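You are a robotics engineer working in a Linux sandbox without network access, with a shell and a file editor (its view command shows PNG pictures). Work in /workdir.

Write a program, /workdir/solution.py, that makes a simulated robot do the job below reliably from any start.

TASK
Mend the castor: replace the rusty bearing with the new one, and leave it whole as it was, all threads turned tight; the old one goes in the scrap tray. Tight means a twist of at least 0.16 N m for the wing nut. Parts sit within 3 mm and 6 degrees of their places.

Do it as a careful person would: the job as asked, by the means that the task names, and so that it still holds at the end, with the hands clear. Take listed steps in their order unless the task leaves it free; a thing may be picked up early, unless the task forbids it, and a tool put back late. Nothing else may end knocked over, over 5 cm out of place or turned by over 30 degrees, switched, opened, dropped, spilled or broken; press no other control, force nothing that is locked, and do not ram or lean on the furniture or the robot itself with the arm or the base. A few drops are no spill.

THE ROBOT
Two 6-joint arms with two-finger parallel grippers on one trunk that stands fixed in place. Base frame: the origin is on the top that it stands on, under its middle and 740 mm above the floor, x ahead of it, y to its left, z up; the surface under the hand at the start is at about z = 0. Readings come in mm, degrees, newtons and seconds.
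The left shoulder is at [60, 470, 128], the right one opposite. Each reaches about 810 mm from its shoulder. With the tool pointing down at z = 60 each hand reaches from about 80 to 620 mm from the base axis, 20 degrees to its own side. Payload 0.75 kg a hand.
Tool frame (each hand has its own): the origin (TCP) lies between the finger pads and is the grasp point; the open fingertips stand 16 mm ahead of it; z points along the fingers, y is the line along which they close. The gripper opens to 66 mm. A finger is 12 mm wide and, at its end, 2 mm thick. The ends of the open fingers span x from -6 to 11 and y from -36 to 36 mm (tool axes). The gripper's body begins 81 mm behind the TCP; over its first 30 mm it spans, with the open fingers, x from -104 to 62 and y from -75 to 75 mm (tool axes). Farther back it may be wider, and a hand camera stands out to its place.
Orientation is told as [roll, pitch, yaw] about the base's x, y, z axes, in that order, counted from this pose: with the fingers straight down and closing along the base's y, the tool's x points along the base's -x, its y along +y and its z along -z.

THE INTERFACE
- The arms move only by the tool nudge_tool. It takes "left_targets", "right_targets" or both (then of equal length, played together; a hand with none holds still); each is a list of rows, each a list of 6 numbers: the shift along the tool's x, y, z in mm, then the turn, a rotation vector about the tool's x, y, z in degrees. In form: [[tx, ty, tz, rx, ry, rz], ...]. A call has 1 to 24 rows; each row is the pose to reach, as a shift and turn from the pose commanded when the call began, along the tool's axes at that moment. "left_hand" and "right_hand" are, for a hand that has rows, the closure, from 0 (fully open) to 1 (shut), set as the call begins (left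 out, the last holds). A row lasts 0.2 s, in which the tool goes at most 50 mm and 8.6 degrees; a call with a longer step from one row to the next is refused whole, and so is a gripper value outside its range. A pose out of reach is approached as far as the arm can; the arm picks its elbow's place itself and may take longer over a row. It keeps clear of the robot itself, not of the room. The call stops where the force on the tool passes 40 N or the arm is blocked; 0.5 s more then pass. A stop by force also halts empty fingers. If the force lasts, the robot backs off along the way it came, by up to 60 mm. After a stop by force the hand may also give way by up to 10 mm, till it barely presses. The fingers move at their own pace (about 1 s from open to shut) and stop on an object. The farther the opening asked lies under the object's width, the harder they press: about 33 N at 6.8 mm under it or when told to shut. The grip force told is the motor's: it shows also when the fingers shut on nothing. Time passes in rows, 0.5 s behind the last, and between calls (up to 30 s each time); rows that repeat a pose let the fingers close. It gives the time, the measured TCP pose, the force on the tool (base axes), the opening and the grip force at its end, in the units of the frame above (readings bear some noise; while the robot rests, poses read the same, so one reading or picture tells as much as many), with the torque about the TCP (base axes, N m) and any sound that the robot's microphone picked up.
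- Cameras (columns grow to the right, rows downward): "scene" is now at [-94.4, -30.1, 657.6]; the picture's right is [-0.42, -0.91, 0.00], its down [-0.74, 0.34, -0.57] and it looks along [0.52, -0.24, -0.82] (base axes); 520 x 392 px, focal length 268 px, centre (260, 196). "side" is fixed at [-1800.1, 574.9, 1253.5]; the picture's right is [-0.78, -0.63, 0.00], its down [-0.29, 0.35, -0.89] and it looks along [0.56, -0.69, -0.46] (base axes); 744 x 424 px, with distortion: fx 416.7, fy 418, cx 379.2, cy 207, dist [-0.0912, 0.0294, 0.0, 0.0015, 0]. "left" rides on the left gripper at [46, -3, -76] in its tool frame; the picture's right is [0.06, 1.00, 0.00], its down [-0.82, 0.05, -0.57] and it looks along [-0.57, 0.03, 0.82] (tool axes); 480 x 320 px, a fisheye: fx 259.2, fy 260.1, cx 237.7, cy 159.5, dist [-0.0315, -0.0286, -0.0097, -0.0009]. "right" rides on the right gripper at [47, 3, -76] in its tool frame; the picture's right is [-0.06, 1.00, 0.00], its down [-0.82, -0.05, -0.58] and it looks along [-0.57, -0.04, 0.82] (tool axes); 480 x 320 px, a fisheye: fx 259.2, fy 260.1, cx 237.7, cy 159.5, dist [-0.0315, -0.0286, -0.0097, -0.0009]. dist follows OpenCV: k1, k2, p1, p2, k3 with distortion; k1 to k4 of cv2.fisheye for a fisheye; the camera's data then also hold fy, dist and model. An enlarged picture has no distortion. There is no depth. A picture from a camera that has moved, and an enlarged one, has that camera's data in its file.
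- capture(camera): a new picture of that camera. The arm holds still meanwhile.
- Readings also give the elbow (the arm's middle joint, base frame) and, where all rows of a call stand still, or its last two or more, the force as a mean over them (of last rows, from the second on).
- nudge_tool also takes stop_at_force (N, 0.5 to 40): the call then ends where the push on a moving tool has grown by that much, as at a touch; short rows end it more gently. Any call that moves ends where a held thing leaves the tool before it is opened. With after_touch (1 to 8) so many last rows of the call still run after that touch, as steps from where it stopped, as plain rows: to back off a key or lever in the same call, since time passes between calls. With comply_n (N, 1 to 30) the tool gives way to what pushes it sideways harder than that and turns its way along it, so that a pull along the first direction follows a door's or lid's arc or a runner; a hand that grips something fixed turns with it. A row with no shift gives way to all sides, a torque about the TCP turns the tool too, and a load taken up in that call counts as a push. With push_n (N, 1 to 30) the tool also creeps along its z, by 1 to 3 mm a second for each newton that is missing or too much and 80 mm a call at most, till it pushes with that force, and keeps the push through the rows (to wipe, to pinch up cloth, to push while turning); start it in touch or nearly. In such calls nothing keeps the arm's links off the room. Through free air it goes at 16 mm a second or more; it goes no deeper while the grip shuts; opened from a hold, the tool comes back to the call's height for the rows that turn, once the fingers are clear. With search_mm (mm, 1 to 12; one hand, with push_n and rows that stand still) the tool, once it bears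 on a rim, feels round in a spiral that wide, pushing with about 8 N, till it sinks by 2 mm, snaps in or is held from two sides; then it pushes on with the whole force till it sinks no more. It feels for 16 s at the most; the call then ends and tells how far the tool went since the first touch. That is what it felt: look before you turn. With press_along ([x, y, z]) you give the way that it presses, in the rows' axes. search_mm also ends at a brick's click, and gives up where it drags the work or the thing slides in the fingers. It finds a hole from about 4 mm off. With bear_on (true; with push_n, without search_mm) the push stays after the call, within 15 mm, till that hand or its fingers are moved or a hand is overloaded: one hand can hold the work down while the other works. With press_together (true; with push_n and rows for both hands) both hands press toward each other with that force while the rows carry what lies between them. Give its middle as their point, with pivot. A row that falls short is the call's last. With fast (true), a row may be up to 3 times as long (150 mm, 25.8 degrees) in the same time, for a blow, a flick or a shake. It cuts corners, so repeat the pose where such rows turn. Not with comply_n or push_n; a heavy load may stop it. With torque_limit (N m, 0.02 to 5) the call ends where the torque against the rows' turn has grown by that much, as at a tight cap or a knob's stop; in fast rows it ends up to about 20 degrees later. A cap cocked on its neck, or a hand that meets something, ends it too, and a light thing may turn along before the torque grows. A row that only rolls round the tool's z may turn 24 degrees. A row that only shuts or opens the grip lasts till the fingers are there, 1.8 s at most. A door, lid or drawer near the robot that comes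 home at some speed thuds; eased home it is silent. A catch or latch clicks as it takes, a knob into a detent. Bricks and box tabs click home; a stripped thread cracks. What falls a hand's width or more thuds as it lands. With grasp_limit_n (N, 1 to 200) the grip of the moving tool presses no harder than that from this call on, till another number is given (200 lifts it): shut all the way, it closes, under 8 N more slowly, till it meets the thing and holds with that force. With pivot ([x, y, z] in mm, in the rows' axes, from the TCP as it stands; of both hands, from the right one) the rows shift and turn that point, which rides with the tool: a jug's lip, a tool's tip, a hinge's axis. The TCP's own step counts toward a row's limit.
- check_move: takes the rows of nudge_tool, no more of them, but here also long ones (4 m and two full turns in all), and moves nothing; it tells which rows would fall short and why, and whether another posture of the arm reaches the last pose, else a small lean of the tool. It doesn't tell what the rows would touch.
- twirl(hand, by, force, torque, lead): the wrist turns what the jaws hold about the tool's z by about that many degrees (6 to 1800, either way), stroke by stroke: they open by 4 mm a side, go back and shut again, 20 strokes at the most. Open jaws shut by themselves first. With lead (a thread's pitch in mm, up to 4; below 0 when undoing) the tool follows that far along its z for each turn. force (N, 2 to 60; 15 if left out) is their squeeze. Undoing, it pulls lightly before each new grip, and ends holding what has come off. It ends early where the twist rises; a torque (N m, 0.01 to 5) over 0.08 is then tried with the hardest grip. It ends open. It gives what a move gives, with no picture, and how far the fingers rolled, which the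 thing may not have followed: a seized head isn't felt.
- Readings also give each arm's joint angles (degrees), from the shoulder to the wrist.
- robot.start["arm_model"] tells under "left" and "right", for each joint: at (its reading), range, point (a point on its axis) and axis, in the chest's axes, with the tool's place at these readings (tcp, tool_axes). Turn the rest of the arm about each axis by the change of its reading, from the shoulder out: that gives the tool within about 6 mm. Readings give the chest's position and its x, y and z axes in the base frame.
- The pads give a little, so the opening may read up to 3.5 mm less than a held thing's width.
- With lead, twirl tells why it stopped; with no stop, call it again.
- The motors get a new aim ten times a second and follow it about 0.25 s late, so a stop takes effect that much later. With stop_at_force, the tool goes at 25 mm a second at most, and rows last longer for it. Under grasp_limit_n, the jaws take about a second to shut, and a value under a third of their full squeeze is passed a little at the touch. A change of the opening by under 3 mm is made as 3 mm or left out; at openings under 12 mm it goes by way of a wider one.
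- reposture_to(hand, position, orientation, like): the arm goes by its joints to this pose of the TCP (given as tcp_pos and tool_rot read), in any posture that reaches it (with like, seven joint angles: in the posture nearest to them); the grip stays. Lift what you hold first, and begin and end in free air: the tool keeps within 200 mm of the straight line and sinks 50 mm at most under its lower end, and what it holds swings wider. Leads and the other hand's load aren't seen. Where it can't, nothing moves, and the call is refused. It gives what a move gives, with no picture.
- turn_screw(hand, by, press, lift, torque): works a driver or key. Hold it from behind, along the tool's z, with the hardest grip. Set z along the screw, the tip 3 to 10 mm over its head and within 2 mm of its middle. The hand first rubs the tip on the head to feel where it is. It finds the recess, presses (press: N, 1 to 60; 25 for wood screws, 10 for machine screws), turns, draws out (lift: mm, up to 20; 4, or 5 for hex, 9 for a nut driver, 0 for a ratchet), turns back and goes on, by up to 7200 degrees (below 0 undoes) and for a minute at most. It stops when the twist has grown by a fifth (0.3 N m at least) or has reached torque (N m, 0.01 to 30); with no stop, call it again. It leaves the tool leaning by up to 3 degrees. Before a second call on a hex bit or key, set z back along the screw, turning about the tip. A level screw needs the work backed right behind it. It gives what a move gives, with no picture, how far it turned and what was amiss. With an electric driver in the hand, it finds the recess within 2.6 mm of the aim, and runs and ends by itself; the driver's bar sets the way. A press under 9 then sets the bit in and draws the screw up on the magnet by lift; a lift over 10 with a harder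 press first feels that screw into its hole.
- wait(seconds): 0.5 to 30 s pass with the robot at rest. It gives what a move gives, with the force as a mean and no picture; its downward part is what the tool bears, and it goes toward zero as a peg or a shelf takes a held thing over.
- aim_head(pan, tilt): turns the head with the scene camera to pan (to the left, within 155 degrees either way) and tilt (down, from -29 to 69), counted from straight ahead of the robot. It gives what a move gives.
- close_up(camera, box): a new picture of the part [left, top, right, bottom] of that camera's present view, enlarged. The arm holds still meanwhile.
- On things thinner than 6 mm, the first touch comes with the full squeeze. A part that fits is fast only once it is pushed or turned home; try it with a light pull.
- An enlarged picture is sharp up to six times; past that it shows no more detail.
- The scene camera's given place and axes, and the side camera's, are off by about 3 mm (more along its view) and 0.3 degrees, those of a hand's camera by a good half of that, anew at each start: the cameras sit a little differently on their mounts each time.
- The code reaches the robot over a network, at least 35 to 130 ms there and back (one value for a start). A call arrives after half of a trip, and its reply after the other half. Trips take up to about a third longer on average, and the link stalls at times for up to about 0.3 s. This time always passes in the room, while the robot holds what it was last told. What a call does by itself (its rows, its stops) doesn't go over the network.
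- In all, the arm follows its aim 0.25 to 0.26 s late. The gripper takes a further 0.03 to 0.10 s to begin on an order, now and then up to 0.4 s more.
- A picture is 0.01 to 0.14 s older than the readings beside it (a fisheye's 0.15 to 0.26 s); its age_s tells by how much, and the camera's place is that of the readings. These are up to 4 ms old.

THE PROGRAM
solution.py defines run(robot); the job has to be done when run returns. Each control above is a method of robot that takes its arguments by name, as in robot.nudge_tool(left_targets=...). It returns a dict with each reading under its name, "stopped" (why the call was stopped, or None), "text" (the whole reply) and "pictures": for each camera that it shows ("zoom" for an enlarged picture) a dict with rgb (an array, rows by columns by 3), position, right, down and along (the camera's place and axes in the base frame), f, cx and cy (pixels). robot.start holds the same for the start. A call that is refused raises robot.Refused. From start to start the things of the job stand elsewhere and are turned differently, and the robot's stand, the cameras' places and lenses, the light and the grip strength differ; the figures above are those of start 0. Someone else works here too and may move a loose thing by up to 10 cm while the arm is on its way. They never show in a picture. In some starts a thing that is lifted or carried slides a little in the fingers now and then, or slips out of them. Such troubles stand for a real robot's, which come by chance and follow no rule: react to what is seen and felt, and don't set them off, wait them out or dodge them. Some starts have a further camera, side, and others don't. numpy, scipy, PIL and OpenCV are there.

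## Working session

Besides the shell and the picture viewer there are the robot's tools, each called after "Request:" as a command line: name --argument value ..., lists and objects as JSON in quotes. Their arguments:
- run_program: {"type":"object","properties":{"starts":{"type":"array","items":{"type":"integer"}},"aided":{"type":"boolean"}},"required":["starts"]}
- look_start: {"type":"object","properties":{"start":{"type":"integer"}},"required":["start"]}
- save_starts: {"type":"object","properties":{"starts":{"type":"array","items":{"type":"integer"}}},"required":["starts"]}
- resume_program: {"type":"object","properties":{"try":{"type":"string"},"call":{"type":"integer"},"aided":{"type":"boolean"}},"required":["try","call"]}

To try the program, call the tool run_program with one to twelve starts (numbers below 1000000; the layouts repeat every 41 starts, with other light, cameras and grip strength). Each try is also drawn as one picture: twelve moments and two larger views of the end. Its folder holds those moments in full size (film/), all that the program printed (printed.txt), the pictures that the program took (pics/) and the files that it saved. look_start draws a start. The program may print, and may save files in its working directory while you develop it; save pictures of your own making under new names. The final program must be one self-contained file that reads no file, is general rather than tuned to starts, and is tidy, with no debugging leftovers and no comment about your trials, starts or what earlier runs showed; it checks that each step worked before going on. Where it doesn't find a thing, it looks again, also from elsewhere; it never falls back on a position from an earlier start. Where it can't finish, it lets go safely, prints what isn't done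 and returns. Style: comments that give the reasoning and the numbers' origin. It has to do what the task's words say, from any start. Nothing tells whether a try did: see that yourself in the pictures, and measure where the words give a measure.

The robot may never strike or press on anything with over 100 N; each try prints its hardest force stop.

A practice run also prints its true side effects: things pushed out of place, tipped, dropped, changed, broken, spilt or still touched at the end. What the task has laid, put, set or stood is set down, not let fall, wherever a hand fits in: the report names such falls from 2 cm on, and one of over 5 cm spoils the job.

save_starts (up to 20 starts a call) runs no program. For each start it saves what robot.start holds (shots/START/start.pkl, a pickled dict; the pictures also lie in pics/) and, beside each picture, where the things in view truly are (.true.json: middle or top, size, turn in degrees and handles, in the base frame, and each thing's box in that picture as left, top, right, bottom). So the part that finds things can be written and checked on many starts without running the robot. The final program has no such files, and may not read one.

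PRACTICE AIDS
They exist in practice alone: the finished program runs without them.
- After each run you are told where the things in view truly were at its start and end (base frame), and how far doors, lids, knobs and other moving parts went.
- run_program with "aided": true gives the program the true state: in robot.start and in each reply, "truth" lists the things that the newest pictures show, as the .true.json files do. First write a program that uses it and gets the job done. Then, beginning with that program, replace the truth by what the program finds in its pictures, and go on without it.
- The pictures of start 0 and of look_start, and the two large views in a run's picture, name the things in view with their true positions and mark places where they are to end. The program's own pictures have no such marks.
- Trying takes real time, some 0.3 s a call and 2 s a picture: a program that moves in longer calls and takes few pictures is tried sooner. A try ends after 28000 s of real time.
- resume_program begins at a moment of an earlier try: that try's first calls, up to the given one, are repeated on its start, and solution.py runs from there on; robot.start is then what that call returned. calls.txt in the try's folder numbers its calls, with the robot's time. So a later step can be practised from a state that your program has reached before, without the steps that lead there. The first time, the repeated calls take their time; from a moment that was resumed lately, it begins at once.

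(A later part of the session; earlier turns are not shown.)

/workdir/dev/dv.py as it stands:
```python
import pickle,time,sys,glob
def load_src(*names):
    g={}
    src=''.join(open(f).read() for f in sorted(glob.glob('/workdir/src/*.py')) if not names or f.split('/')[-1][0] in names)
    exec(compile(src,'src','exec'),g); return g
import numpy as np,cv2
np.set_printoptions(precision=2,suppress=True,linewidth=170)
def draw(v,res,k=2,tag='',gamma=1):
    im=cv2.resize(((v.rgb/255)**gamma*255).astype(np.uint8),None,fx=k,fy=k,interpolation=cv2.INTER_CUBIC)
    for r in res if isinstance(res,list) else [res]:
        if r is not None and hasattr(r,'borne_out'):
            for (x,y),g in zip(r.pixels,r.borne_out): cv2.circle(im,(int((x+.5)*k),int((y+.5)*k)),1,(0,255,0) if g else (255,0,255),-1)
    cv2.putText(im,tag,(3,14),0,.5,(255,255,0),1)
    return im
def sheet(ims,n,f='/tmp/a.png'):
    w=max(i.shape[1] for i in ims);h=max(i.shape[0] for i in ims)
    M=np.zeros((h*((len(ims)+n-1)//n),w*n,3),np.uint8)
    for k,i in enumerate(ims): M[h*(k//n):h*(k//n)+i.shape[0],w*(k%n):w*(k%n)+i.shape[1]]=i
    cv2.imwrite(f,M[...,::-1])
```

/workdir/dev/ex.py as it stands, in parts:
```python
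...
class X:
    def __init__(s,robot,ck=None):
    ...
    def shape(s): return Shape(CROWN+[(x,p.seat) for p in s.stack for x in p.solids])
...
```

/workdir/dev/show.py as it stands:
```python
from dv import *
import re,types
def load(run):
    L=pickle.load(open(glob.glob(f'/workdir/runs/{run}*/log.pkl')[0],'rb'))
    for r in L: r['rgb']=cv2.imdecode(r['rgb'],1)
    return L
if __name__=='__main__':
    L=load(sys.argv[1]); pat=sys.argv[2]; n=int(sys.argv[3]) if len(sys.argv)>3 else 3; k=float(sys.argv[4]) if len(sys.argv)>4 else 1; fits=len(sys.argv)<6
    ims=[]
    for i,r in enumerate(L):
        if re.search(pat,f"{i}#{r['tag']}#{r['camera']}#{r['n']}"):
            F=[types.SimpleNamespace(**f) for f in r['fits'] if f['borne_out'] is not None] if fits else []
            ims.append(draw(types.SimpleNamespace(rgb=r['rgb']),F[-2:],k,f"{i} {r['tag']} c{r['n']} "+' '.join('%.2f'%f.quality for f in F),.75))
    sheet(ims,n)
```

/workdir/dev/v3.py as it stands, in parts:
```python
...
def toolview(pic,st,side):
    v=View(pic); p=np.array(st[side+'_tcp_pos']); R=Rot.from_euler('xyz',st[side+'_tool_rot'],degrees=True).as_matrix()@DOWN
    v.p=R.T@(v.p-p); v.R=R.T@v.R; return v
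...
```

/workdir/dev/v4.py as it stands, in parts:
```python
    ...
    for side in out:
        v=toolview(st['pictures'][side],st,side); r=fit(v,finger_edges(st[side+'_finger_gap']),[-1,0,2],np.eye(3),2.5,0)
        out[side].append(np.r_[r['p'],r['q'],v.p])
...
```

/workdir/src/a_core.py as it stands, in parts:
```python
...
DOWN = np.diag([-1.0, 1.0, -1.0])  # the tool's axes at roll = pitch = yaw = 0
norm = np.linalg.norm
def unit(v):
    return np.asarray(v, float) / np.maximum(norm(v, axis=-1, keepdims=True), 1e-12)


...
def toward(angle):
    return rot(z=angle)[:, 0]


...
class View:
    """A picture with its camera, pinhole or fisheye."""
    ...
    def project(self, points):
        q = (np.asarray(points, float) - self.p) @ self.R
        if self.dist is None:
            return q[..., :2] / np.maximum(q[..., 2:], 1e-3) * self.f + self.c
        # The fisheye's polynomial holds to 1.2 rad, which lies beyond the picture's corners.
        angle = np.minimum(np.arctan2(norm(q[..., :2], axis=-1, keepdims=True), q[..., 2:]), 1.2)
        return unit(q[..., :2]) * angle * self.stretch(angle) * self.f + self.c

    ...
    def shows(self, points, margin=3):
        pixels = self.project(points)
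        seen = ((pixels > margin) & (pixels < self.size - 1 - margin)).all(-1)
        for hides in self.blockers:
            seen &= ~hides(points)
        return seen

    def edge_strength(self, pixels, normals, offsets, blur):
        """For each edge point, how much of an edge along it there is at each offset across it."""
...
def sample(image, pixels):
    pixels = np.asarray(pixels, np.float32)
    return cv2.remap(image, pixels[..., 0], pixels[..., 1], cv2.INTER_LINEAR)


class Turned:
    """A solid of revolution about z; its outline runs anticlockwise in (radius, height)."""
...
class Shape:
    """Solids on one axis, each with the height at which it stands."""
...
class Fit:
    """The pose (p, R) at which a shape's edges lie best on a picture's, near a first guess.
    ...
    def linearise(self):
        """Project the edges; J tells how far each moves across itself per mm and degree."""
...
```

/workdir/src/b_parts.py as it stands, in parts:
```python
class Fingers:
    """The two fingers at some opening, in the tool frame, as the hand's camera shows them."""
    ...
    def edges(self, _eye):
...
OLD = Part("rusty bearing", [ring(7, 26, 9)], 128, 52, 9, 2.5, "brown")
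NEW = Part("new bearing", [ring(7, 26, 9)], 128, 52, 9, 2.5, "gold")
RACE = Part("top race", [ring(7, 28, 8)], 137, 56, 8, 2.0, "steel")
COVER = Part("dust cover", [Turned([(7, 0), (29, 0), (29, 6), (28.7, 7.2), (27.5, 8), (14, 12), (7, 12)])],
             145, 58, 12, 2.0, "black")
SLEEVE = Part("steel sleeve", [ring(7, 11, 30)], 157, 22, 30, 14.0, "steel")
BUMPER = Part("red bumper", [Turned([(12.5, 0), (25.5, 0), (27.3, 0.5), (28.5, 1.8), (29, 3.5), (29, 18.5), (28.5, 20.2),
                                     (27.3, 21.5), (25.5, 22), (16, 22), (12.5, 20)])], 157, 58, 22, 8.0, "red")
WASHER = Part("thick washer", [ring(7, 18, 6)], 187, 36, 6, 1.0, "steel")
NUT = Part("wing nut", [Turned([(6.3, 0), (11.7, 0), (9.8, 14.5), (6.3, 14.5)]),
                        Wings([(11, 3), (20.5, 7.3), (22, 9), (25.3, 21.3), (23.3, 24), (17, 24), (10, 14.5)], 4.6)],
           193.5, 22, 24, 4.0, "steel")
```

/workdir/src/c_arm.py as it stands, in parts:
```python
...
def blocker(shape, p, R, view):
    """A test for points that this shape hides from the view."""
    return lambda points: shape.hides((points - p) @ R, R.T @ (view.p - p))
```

```bash
cd /workdir; cut -c1-140 runs/024_start1/printed.txt | head -75
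```

```text
  pull0 tip [ -1.6   1.1 175.5] F [ -4.8  14.  -28.4] gap 51.1 32.8
  pull1 tip [ -1.8   0.9 184.4] F [ -5.3  16.8 -28.5] gap 51.1 33.1
  pull2 tip [ -2.1   0.7 192.2] F [ -7.6  19.1 -28. ] gap 51.1 32.9
  pull3 tip [ -2.2   0.4 200.6] F [ -7.4  16.5 -26.2] gap 51.1 33.0
  pull4 tip [ -7.   -1.7 231.8] F [-8.3 15.1 -9.4] gap 51.1 33.2
  held out q 0.83 [ 0.7  0.9  0.4 -2.4 -0.5 -0. ] tilt 2.4 foot [343.8  68.9 236.2] ([345.0, 69.0, 239.0], -58.0, 3, 233.0)
  held over q 0.86 [-0.4 -1.6  0.6  0.   0.2 -0. ] tilt 2.8 foot [151.2 101.1  68.3] ([151.0, 103.0, 74.0], -166.0, 3, 68.0)
  low tip [-0.   2.9  8.1] F [ 1.4 -0.8  3. ] gap 51.1 32.9
  pressed tip [-0.4  3.4  0.4] F [-0.2  1.6  0.1] gap 51.1 32.9
  held down q 0.90 [ 0.1  0.2 -0.2 -0.1  0.   0. ] tilt 2.5 foot [149.5 101.2   5.2] ([151.0, 103.0, 11.0], -166.0, 3, 5.0)
  open tip [2.5 5.1 0.6] F [0.5 1.5 1.4] gap 66.0 0.2
    ([151.0, 101.0, 5.0], -166.0, 0, 0.0)
  lying q 0.80 [ 1.6  0.1 -2.1  0.3 -0.2] shift [-8.  -4.2 -0.1] [-2.6  0.7  0. ]
== mark old 291
  lying q 0.83 [ 1.6 -1.1  1.2 -0.5 -0.3] shift [-9.3 -3.7 -0.9] [-2.2  0.9  0. ]
  lying q 0.86 [-1.1 -0.2  0.1 -0.  -0.1] shift [-8.1 -3.5 -1. ] [-2.2  1.   0. ]
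  at tip [-0.4  0.7  2. ] F [-0.7  6.6  1. ] gap 66.0 0.1
  grip tip [-0.3  1.7  2.2] F [0.2 6.9 1.9] gap 50.2 22.6
== mark new 301
  held gate q 0.89 [-0.6  0.5  0.6 -0.2 -0.4  0. ] tilt 1.5 foot [352.2  73.5 245.1] ([351.0, 76.0, 249.0], 46.0, 3, 243.0)
  sight gate on new bearing q 0.71 [ 0.2  0.6 -2.9 -0.3  0.3] shift [-6.6 -8.7  4. ] [-1.3  0.1  0. ]
  held poised q 0.83 [-0.1 -0.1 -0.3  0.   0.   0. ] tilt 0.7 foot [347.9  69.9 216.3] ([348.0, 74.0, 218.0], 46.0, 1, 213.0)
  sight poised new bearing q 0.69 [ 0.5 -0.9  0.4 -0.   0. ] shift [-7.1 -7.8  3.6] [-1.3  0.1  0. ]
  off [ -2.6   0.8 215.9]
  held poised q 0.91 [-0.2 -0.   0.1 -0.1 -0.  -0. ] tilt 0.6 foot [350.2  70.  218.5] ([351.0, 73.0, 220.0], 46.0, 1, 215.0)
  sight poised new bearing q 0.69 [-0.3 -0.2  0.   0.2 -0.2] shift [-6.5 -7.4  3.6] [-1.4  0.3  0. ]
  off [  0.7   0.4 218.4]
  entered tip [ -0.1  -0.4 213.4] F [ 5.2 -7.1 10.6] gap 50.2 22.0
  held entered q 0.86 [-0.2 -0.2 -0.2 -0.1 -0.1  0. ] tilt 1.9 foot [350.   68.4 211.5] ([350.0, 71.0, 214.0], 46.0, 3, 207.0)
  down tip [  0.1  -3.5 157.1] F [-2.9  2.  23.3] gap 49.6 20.2
  pressed tip [  0.2  -3.2 156.5] F [-2.4  2.9  6.4] gap 49.6 19.7
  held seated q 0.74 [0.3 0.5 3.1 4.2 2.9 0. ] tilt 3.4 foot [350.2  66.5 157.7] ([351.0, 70.0, 161.0], 50.0, 2, 156.0)
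  sight done new bearing q 0.38 [ 0.5 -1.8  0.4  0.2 -0.9] shift [-5.4 -5.2  3.2] [-1.6  1.2  0. ]
    ([351.0, 70.0, 161.0], 50.0, 2, 156.0)
== mark newon 322
top race
  lying q 0.88 [-5.5 -2.9 -1.8  0.8  1.8] shift [-2.2 -1.4  3.9] [-2.4 -0.6  0. ]
  lying q 0.89 [-0.5 -0.1  1.9  0.5  1. ] shift [-2.2 -1.   2. ] [-2.9 -1.6 -0. ]
  at tip [ 0.3 -0.5  2.3] F [0.5 0.6 6.5] gap 65.4 0.1
  grip tip [ 0.6 -0.7  2.3] F [2.4 0.3 7. ] gap 54.9 22.7
== mark got top race 332
  held gate q 0.83 [-0.3 -0.8  0.2 -0.2  0.1  0. ] tilt 0.2 foot [345.2  67.8 246. ] ([344.0, 68.0, 248.0], -94.0, 3, 242.0)
  sight gate on top race q 0.32 [ 0.2  0.4  0.2  0.2 -0.4] shift [-4.9 -5.2  3. ] [-1.8  1.6  0. ]
  held poised q 0.83 [-0.3  0.   0.5 -0.2  0.   0. ] tilt 0.5 foot [349.9  69.5 218.7] ([348.0, 70.0, 221.0], -93.0, 2, 215.0)
  sight poised top race q 0.43 [ 1.5 -0.1 -0.6 -0.1 -0.2] shift [-6.1 -5.2  3.6] [-1.7  1.8  0. ]
  off [ -1.3  -0.5 219.4]
  held poised q 0.83 [-0.1  0.  -0.4  0.1 -0.   0. ] tilt 0.2 foot [350.3  70.5 217.4] ([350.0, 71.0, 219.0], -93.0, 2, 213.0)
  sight poised top race q 0.41 [ 0. -0.  0. -0. -0.] shift [-6.1 -5.2  3.6] [-1.7  1.8  0. ]
  off [  0.3   0.5 217.4]
  entered tip [  1.3  -0.2 201.3] F [  9.  -11.9   3.1] gap 54.9 23.1
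  held entered q 0.78 [0.4 0.2 0.  0.1 0.  0. ] tilt 0.3 foot [350.9  70.1 199.3] ([350.0, 71.0, 201.0], -93.0, 3, 195.0)
  down tip [  2.5  -4.1 162.4] F [ 1.  -0.3 17.9] gap 53.9 18.6
  pressed tip [  1.7  -3.2 162.6] F [-2.2  4.8  7.1] gap 53.9 18.7
  held seated q 0.77 [-1.2  1.5  5.9  5.2  3.7  0. ] tilt 4.2 foot [349.8  69.1 166.5] ([350.0, 70.0, 169.0], -99.0, 3, 163.0)
  sight done top race q 0.32 [ 0.5 -0.4  0.2 -0.4  0.2] shift [-7.1 -5.4  3.4] [-1.3  1.6  0. ]
    ([350.0, 70.0, 169.0], -99.0, 3, 163.0)
== mark top race 353
dust cover
  lying q 0.83 [-1.5  0.8  2.2  0.8  1.1] shift [-7.  -5.1  0.6] [-2.1  0.5  0. ]
  lying q 0.82 [-1.3 -1.   0.9  0.   0.3] shift [-5.8 -4.1 -0.4] [-2.1  0.2  0. ]
  at tip [-0.3  0.9  0.9] F [-0.3  1.5  0.4] gap 65.7 0.1
  grip tip [-0.4  2.1  0.9] F [-0.6  2.7  0.6] gap 56.7 22.8
== mark got dust cover 365
  held gate q 0.77 [-0.5  0.7 -0.2 -0.2  0.1 -0. ] tilt 0.6 foot [352.3  66.5 245.5] ([353.0, 67.0, 248.0], -91.0, 2, 241.0)
  sight gate on dust cover q 0.33 [-0.2 -5.9  1.4 -0.2  0.1] shift [-7.   0.1  2. ] [-1.1  1.5  0. ]
  held poised q 0.75 [-0.1 -0.1  0.2  0.1 -0.1 -0. ] tilt 0.6 foot [348.8  70.  219.4] ([349.0, 65.0, 224.0], -91.0, 1, 217.0)
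  sight poised dust cover q 0.27 [ 1.7 -1.8  0.3 -0.2 -0.1] shift [-8.6  1.8  1.7] [-1.   1.6  0. ]
  off [ -2.9   1.6 219.1]
  held poised q 0.78 [ 0.3  0.3 -0.2  0.1  0.   0. ] tilt 0.4 foot [350.3  70.5 217. ] ([352.0, 64.0, 221.0], -91.0, 2, 214.0)
  sight poised dust cover q 0.35 [0.4 0.3 0.2 0.  0. ] shift [-9.   1.5  1.5] [-1.   1.6  0. ]
  off [ -0.1   0.2 216.8]
  entered tip [  0.4  -1.5 209. ] F [ 4.6 -5.9  8.7] gap 56.4 22.0
  held entered q 0.18 [ 0.4 -0.2  2.1  3.4  1.6  0. ] tilt 2.4 foot [351.1  67.5 210.1] ([354.0, 60.0, 213.0], -104.0, 40, 182.0)
   [381] stopped: stopped in row 10 (left hand): the held thing left the tool; the commanded pose is now the measured one
  down tip [ -4.7  -7.8 168.4] F [-3.9  1.3 -2. ] gap 33.5 3.8
```

```bash
cd /workdir/dev; python show.py 024 '#(near new|gate on new|poised new|entered new|seated new)' 3 1
```

```text
(no output)
```

View /tmp/a.png

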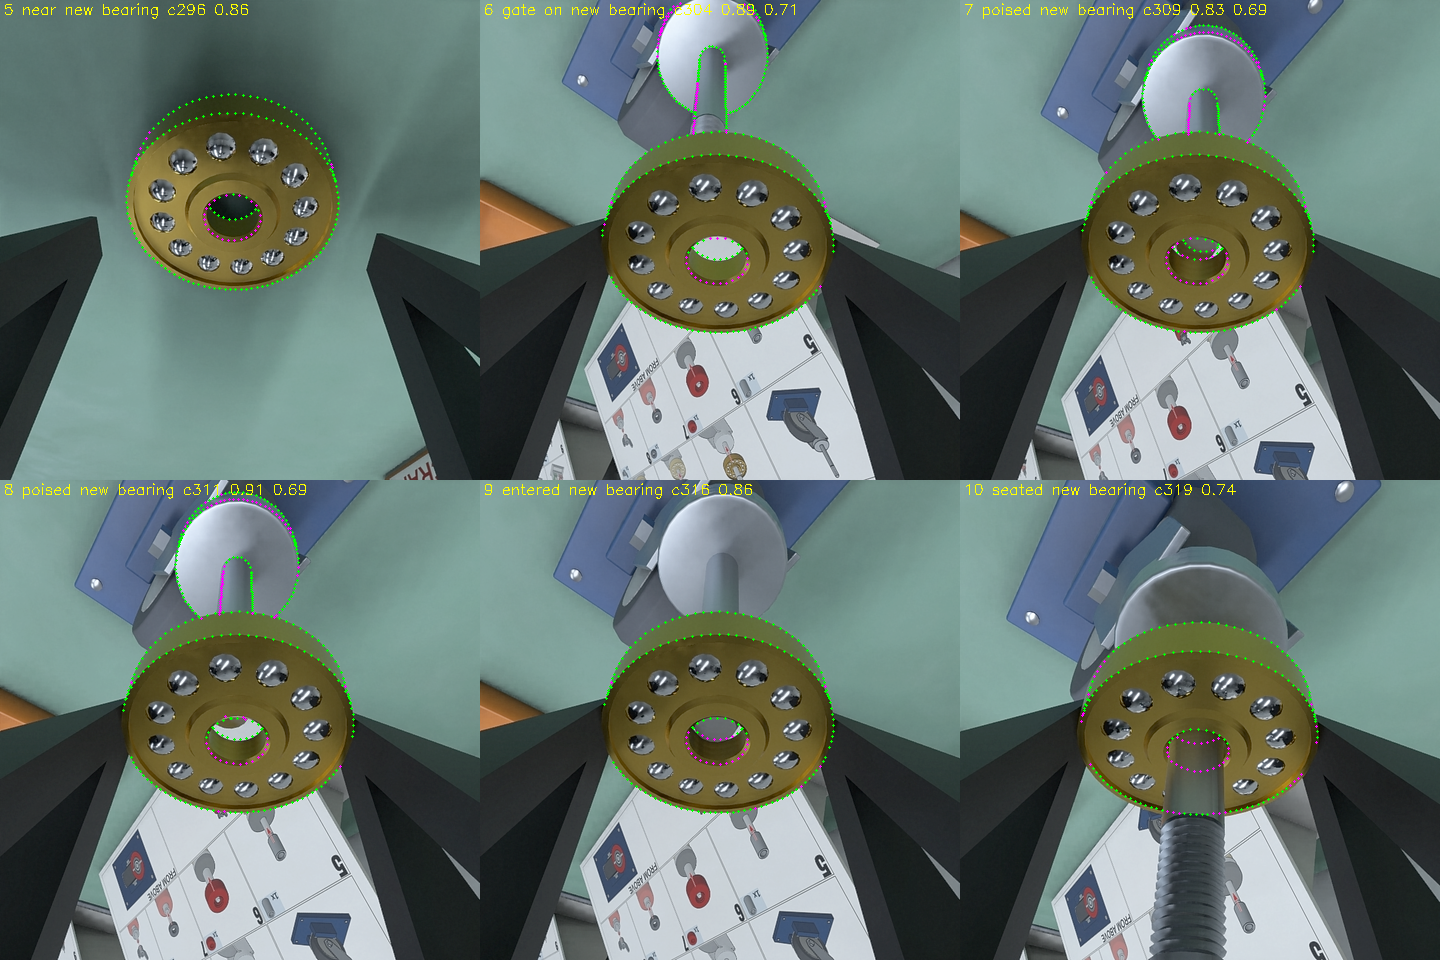

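```bash
cd /workdir/dev; cat > refine.py <<'E'
from dv import *
from show import load
G=load_src('a','b','c'); globals().update(G)
import re
def mkview(r):
    v=View(dict(rgb=r['rgb'],position=r.get('p',r['p0']),right=r.get('R',r['R0'])[:,0],down=r.get('R',r['R0'])[:,1],along=r.get('R',r['R0'])[:,2],f=r['f'][0],fy=r['f'][1],cx=r['c'][0]+.5,cy=r['c'][1]+.5,dist=r['dist'],model='fisheye' if r['dist'] is not None else None))
    if r['camera']!='scene':
        st=r['st'];sd=r['camera']; p=np.array(st[sd+'_tcp_pos']); R=Rotation.from_euler('xyz',st[sd+'_tool_rot'],degrees=True).as_matrix()@DOWN
        sk=v.R@r['R0'].T; v.tool=(v.p-sk@(r['p0']-p+R@np.array([-.6,-.2,3.8])),sk@R)
        v.blockers.append(blocker(Shape([(Fingers(st[sd+'_finger_gap']),0)]),*v.tool,v))
    return v
def solve(items,sig,rounds=4):
    """items: [view, list of (solid,z), p, R, yawfree, occluder item or None]; sig: solid -> (n,2) prior sd"""
    solids=list(sig); off=np.cumsum([0]+[s.outline.size for s in solids]); start=np.concatenate([s.outline.ravel() for s in solids]); sd=np.concatenate([np.array(sig[s],float).ravel() for s in solids])+1e-4
    for it in range(rounds):
        cur=np.concatenate([s.outline.ravel() for s in solids]); H=np.diag(sd**-2); g=(start-cur)/sd**2; Q=[]
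        for I in items:
            v,S,p,R,yaw,occ=I[:6]
            if occ is not None: v.blockers.append(blocker(Shape(occ[1]),occ[2],occ[3],v))
            f=Fit(v,Shape(S),p,R,2 if it==0 else 1,[1,1,yaw],[0,0,np.mean([z for _,z in S])]); I[2],I[3]=f.p,f.R; I[6:]=[f]; Q.append(f.quality)
            f.linearise(); P,T,W=f.shape.edges(f.R.T@(v.p-f.p)); P=P[v.shows(P@f.R.T+f.p)]
            if occ is not None: v.blockers.pop()
            o=np.arange(-3.5,3.6,.5); s_=v.edge_strength(f.pixels,f.normals,o,1.); m=s_[:,1:-1]; ap=m/(m+.02)*np.exp(-.85*(o[1:-1]/3)**2)*((m>=s_[:,:-2])&(m>s_[:,2:])); k=ap.argmax(1)+1
            a,b,c=(s_[np.arange(len(k)),k+j] for j in(-1,0,1)); cl=np.clip(b/.012-.25,0,1)*(ap.max(1)>0); r=np.where(cl>0,o[k]+.25*(a-c)/np.minimum(a-2*b+c,-1e-9),0)
            Jb=f.J[:,:3]@f.R; A=np.zeros((len(P),off[-1]))
            done=np.zeros(len(P),bool)
            for s,z in S:
                if s not in sig: continue
                wing=isinstance(s,Wings); rad=unit(P*[1,0 if wing else 1,0]); rz=np.c_[(P*rad).sum(1),P[:,2]-z]; O=s.outline; o0=off[solids.index(s)]
                for i in range(len(O)):
                    j=(i+1)%len(O); d=O[j]-O[i]; t=np.clip((rz-O[i])@d/(d@d),0,1); on=(norm(O[i]+t[:,None]*d-rz,axis=1)<1e-3)&~done
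                    if wing: on&=abs(abs(P[:,1])-s.half)<1e-3
                    done|=on
                    for q,w in((i,1-t),(j,t)): A[on,o0+2*q]+=(w*(Jb*rad).sum(1))[on]; A[on,o0+2*q+1]+=(w*Jb[:,2])[on]
            w=f.weights*cl*min(1,60/len(r))/(1+(r/1.2)**2)**2*4; J=f.J
            Hp=J.T@(J*w[:,None])+np.diag(1/np.array([5,5,5,2,2,yaw+1e-3])**2); B=A.T@(J*w[:,None])
            H+=A.T@(A*w[:,None])-B@np.linalg.solve(Hp,B.T); g+=A.T@(w*r)-B@np.linalg.solve(Hp,J.T@(w*r))
        new=cur+np.linalg.solve(H,g); print('mean q %.3f'%np.mean(Q))
        for s,a,b in zip(solids,off,off[1:]):
            O=new[a:b].reshape(-1,2); O[start[a:b].reshape(-1,2)[:,0]==0,0]=0
            if isinstance(s,Wings): s.__init__(O,2*s.half)
            else: s.__init__(O,s.weight)
    e=np.sqrt(np.diag(np.linalg.inv(H)))
    return {s:(s.outline.round(2).tolist(),e[a:b].reshape(-1,2).round(2).tolist()) for s,a,b in zip(solids,off,off[1:])}
if __name__=='__main__':
    crown=Turned([(0,0),(25,0),(25,8),(0,8)]); stem=Turned([(0,0),(6,0),(6,81),(5,84),(0,84)])
    base=[(crown,120),(stem,128)]; order=[OLD,RACE,COVER,SLEEVE,BUMPER,WASHER]; byname={p.name:p for p in order+[NUT,NEW]}
    def stack(n): return base+[(s,p.seat) for p in order[:n] for s in p.solids]
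    items=[]
    for run in('017','018','024'):
        for r in load(run):
            m=re.match(r'(gate on|gate|above|lifted|left|over|down|gripped|near|find|poised) (.*)',r['tag'])
            if not m or m[2] not in byname or not r['fits']: continue
            part=byname[m[2]]; F=r['fits']; v=mkview(r); own=[(s,0) for s in part.solids]; yaw=3*(part is NUT)
            if m[1] in('gate','above'): items.append([v,stack(order.index(part)+1),F[-1]['p'],F[-1]['R'],0,None])
            elif F[0]['quality']>.6:
                items.append([v,own,F[0]['p'],F[0]['R'],yaw,None]) if m[1]!='gripped' else None
                if m[1]=='lifted' and part in order[1:]: items.append([v,stack(order.index(part)),F[1]['p'],F[1]['R'],0,items[-1]])
                if m[1] in('gate on','poised') and part is NEW: items.append([v,stack(0),F[1]['p']+[0,-3,3],F[1]['R'],0,items[-1]])
    print(len(items))
    rs=[(.6,.15),(.05,.15),(.05,.15),(.6,.15)]; NEW.solids[0]=OLD.solids[0]
    for I in items: I[1]=[(OLD.solids[0] if s.outline.max()==26 else s,z) for s,z in I[1]]
    sig={crown:[(0,0),(1,1.5),(1,.2),(0,0)],stem:[(0,0),(.2,.1),(.2,1),(.6,1),(0,0)],OLD.solids[0]:rs,RACE.solids[0]:rs,WASHER.solids[0]:rs,SLEEVE.solids[0]:rs,
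      COVER.solids[0]:[(.6,.15),(.1,.15),(.1,.5),(.3,.5),(.5,.5),(.5,.3),(.6,.15)],BUMPER.solids[0]:[(.6,.15)]+[(.2,.2)]*3+[(.05,.3)]*2+[(.2,.2)]*3+[(1,.15),(.6,.8)],
      NUT.solids[0]:[(.5,.3),(.4,.2),(.5,.5),(.5,.5)],NUT.solids[1]:[(.7,.7)]*7}
    out=solve(items,sig)
    for s,(o,e) in out.items(): print(o,'\n    ',e)
    pick=[I for I in items if len(I[1])<=3 and I[1][0][0] is crown][:5]+[I for I in items if I[1][0][0] is NUT.solids[0]][:1]
    sheet([draw(I[0],I[6],1,'%.2f'%I[6].quality) for I in pick],3)
E
time python refine.py
```

```text
80
mean q 0.796
mean q 0.834
mean q 0.849
mean q 0.857
[[0.0, 0.0], [24.44, 0.2], [24.14, 7.9], [0.0, 8.0]] 
     [[0.0, 0.0], [0.1, 0.29], [0.11, 0.18], [0.0, 0.0]]
[[0.0, -0.0], [5.93, 0.04], [5.95, 81.65], [4.91, 84.43], [0.0, 84.0]] 
     [[0.0, 0.0], [0.02, 0.1], [0.02, 0.24], [0.04, 0.1], [0.0, 0.0]]
[[7.21, 0.17], [25.94, 0.01], [25.95, 8.98], [7.51, 9.17]] 
     [[0.09, 0.12], [0.03, 0.09], [0.03, 0.08], [0.02, 0.08]]
[[7.0, 0.21], [28.11, 0.02], [27.98, 7.59], [7.58, 7.93]] 
     [[0.08, 0.11], [0.03, 0.09], [0.03, 0.08], [0.02, 0.08]]
[[7.09, 0.37], [18.0, 0.25], [17.92, 5.89], [7.03, 5.62]] 
     [[0.09, 0.12], [0.04, 0.1], [0.03, 0.08], [0.05, 0.1]]
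[[7.0, 0.0], [11.08, 0.07], [10.93, 29.93], [7.48, 30.18]] 
     [[0.6, 0.15], [0.03, 0.1], [0.02, 0.08], [0.03, 0.08]]
[[6.94, -0.01], [29.03, -0.04], [29.05, 6.0], [29.05, 6.92], [27.5, 8.0], [14.0, 12.0], [7.46, 11.8]] 
     [[0.12, 0.14], [0.03, 0.09], [0.04, 0.5], [0.03, 0.08], [0.5, 0.5], [0.5, 0.3], [0.03, 0.08]]
[[12.62, 0.15], [25.5, -0.0], [27.3, 0.5], [28.54, 1.85], [29.04, 3.16], [29.02, 18.69], [28.46, 19.98], [27.31, 21.14], [25.5, 22.0], [16.0, 22.0], [12.19, 19.76]] 
     [[0.13, 0.14], [0.2, 0.2], [0.2, 0.2], [0.08, 0.18], [0.03, 0.12], [0.03, 0.13], [0.07, 0.12], [0.13, 0.13], [0.2, 0.2], [1.0, 0.15], [0.04, 0.09]]
[[6.83, 0.16], [12.31, -0.03], [10.42, 14.32], [6.53, 14.48]] 
     [[0.16, 0.27], [0.1, 0.18], [0.06, 0.22], [0.05, 0.23]]
[[11.0, 2.99], [20.48, 7.33], [22.84, 8.8], [26.09, 21.34], [23.7, 24.03], [16.92, 23.78], [10.07, 14.44]] 
     [[0.7, 0.7], [0.7, 0.7], [0.3, 0.68], [0.26, 0.42], [0.52, 0.56], [0.51, 0.58], [0.63, 0.66]]
real	0m25.548s
user	0m47.502s
sys	0m1.405s
```

View /tmp/a.png

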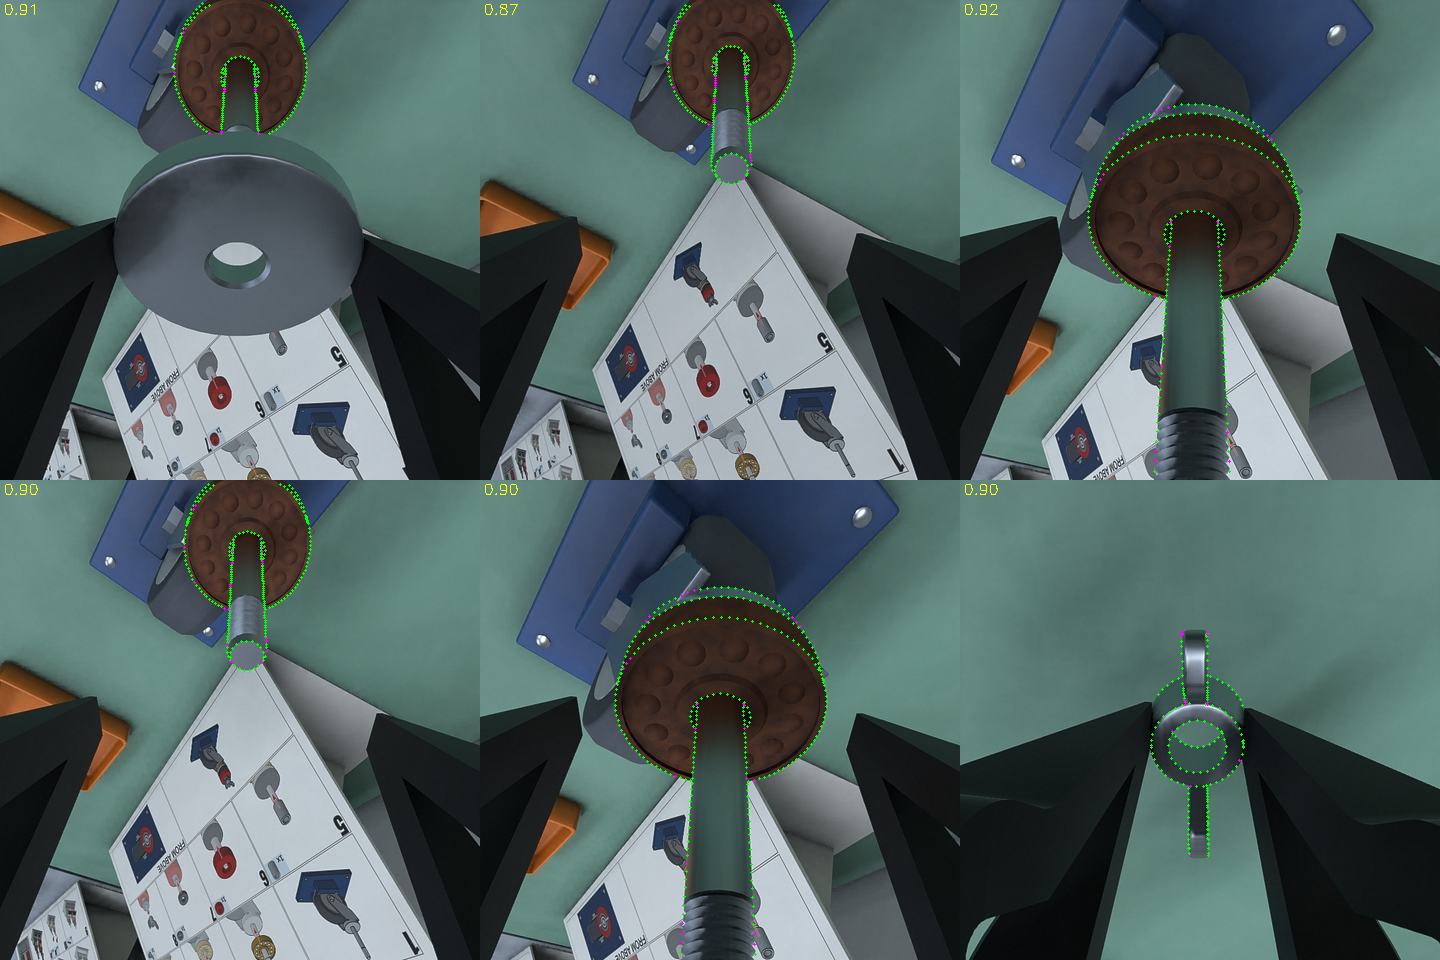

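```bash
cd /workdir/dev; cat > col.py <<'E'
from dv import *
import json
globals().update(load_src('a'))
rows={}
for s in range(60):
    st=pickle.load(open(f'../shots/{s}/start.pkl','rb')); v=View(st['pictures']['scene'])
    T={t['name']:t for t in json.load(open(f'../shots/{s}/pics/000_scene.true.json'))['things']}
    if 'red bumper' not in T: continue
    C=np.r_[T['red bumper']['centre'][:2],0]; im=v.rgb.astype(np.float32)
    def col(P): return np.median(sample(im,v.project(np.array(P))[None])[0],0)
    ang=np.arange(0,360,30); circ=np.array([toward(a) for a in ang])
    g=np.stack(np.meshgrid(np.arange(100,500,20),np.arange(-100,300,20),[0]),-1).reshape(-1,3)
    d={'mat':col(g),'red':col(C+[0,0,170]+29*np.array([toward(a) for a in range(150,220,10)])),'blue':col(C+[[-45,y,9] for y in range(-60,30,10)]),
       'black':col(C+[0,0,149]+29*np.array([toward(a) for a in range(160,210,10)]))}
    if 'new bearing' in T: d['gold']=col(np.array(T['new bearing']['centre'])+[0,0,3]+23.5*circ); d['gold2']=col(np.array(T['new bearing']['centre'])+[0,0,3]+11*circ)
    if 'castor scrap' in T: d['orange']=col(np.array(T['castor scrap']['top'])+25*circ)
    for k,c in d.items():
        l=np.log(c+6); m=np.log(d['mat']+6)
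        rows.setdefault(k,[]).append(np.r_[c,l[0]-l[1],l[2]-l[1],(l-m)[0]-(l-m)[1],(l-m)[2]-(l-m)[1],(l-m).mean()])
for k,r in rows.items():
    r=np.array(r); print(k,len(r)); 
    for q in(3,50,97): print('   ',np.percentile(r,q,axis=0))
E
python col.py
```

```text
mat 60
    [ 87.56 117.03 108.25  -0.34  -0.13   0.     0.     0.  ]
    [105.78 139.36 128.33  -0.27  -0.07   0.     0.     0.  ]
    [125.28 163.55 149.56  -0.22  -0.01   0.     0.     0.  ]
red 60
    [71.54 24.04 20.28  0.78 -0.19  1.08 -0.07 -1.03]
    [99.08 30.3  27.8   1.07 -0.1   1.34 -0.03 -0.97]
    [155.98  61.08  56.56   1.24   0.     1.5    0.04  -0.46]
blue 60
    [43.78 60.56 91.39 -0.34  0.33 -0.04  0.43 -0.56]
    [ 55.    73.12 111.48  -0.26   0.38   0.01   0.46  -0.45]
    [ 68.18  89.14 131.07  -0.2    0.45   0.05   0.48  -0.4 ]
black 60
    [18.37 23.04 24.53 -0.3  -0.05 -0.02  0.03 -1.52]
    [33.54 38.7  40.41 -0.16  0.01  0.13  0.09 -1.11]
    [75.58 88.41 87.25  0.41  0.14  0.65  0.15 -0.5 ]
gold 60
    [73.84 55.97 49.51 -0.15 -0.49  0.14 -0.39 -0.63]
    [107.18 108.26  79.3    0.02  -0.33   0.29  -0.25  -0.21]
    [195.32 170.93 116.25   0.21  -0.06   0.43  -0.     0.14]
gold2 60
    [85.28 53.6  40.28  0.07 -0.66  0.35 -0.56 -0.72]
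    [111.08  99.28  57.25   0.15  -0.52   0.42  -0.46  -0.32]
    [216.63 184.75 101.13   0.26  -0.12   0.5   -0.07   0.16]
orange 60
    [156.53  87.24  41.99   0.47  -0.72   0.77  -0.65  -0.33]
    [183.79 105.16  54.26   0.54  -0.62   0.81  -0.55  -0.19]
    [215.65 124.75  69.5    0.6   -0.45   0.85  -0.38  -0.06]
```

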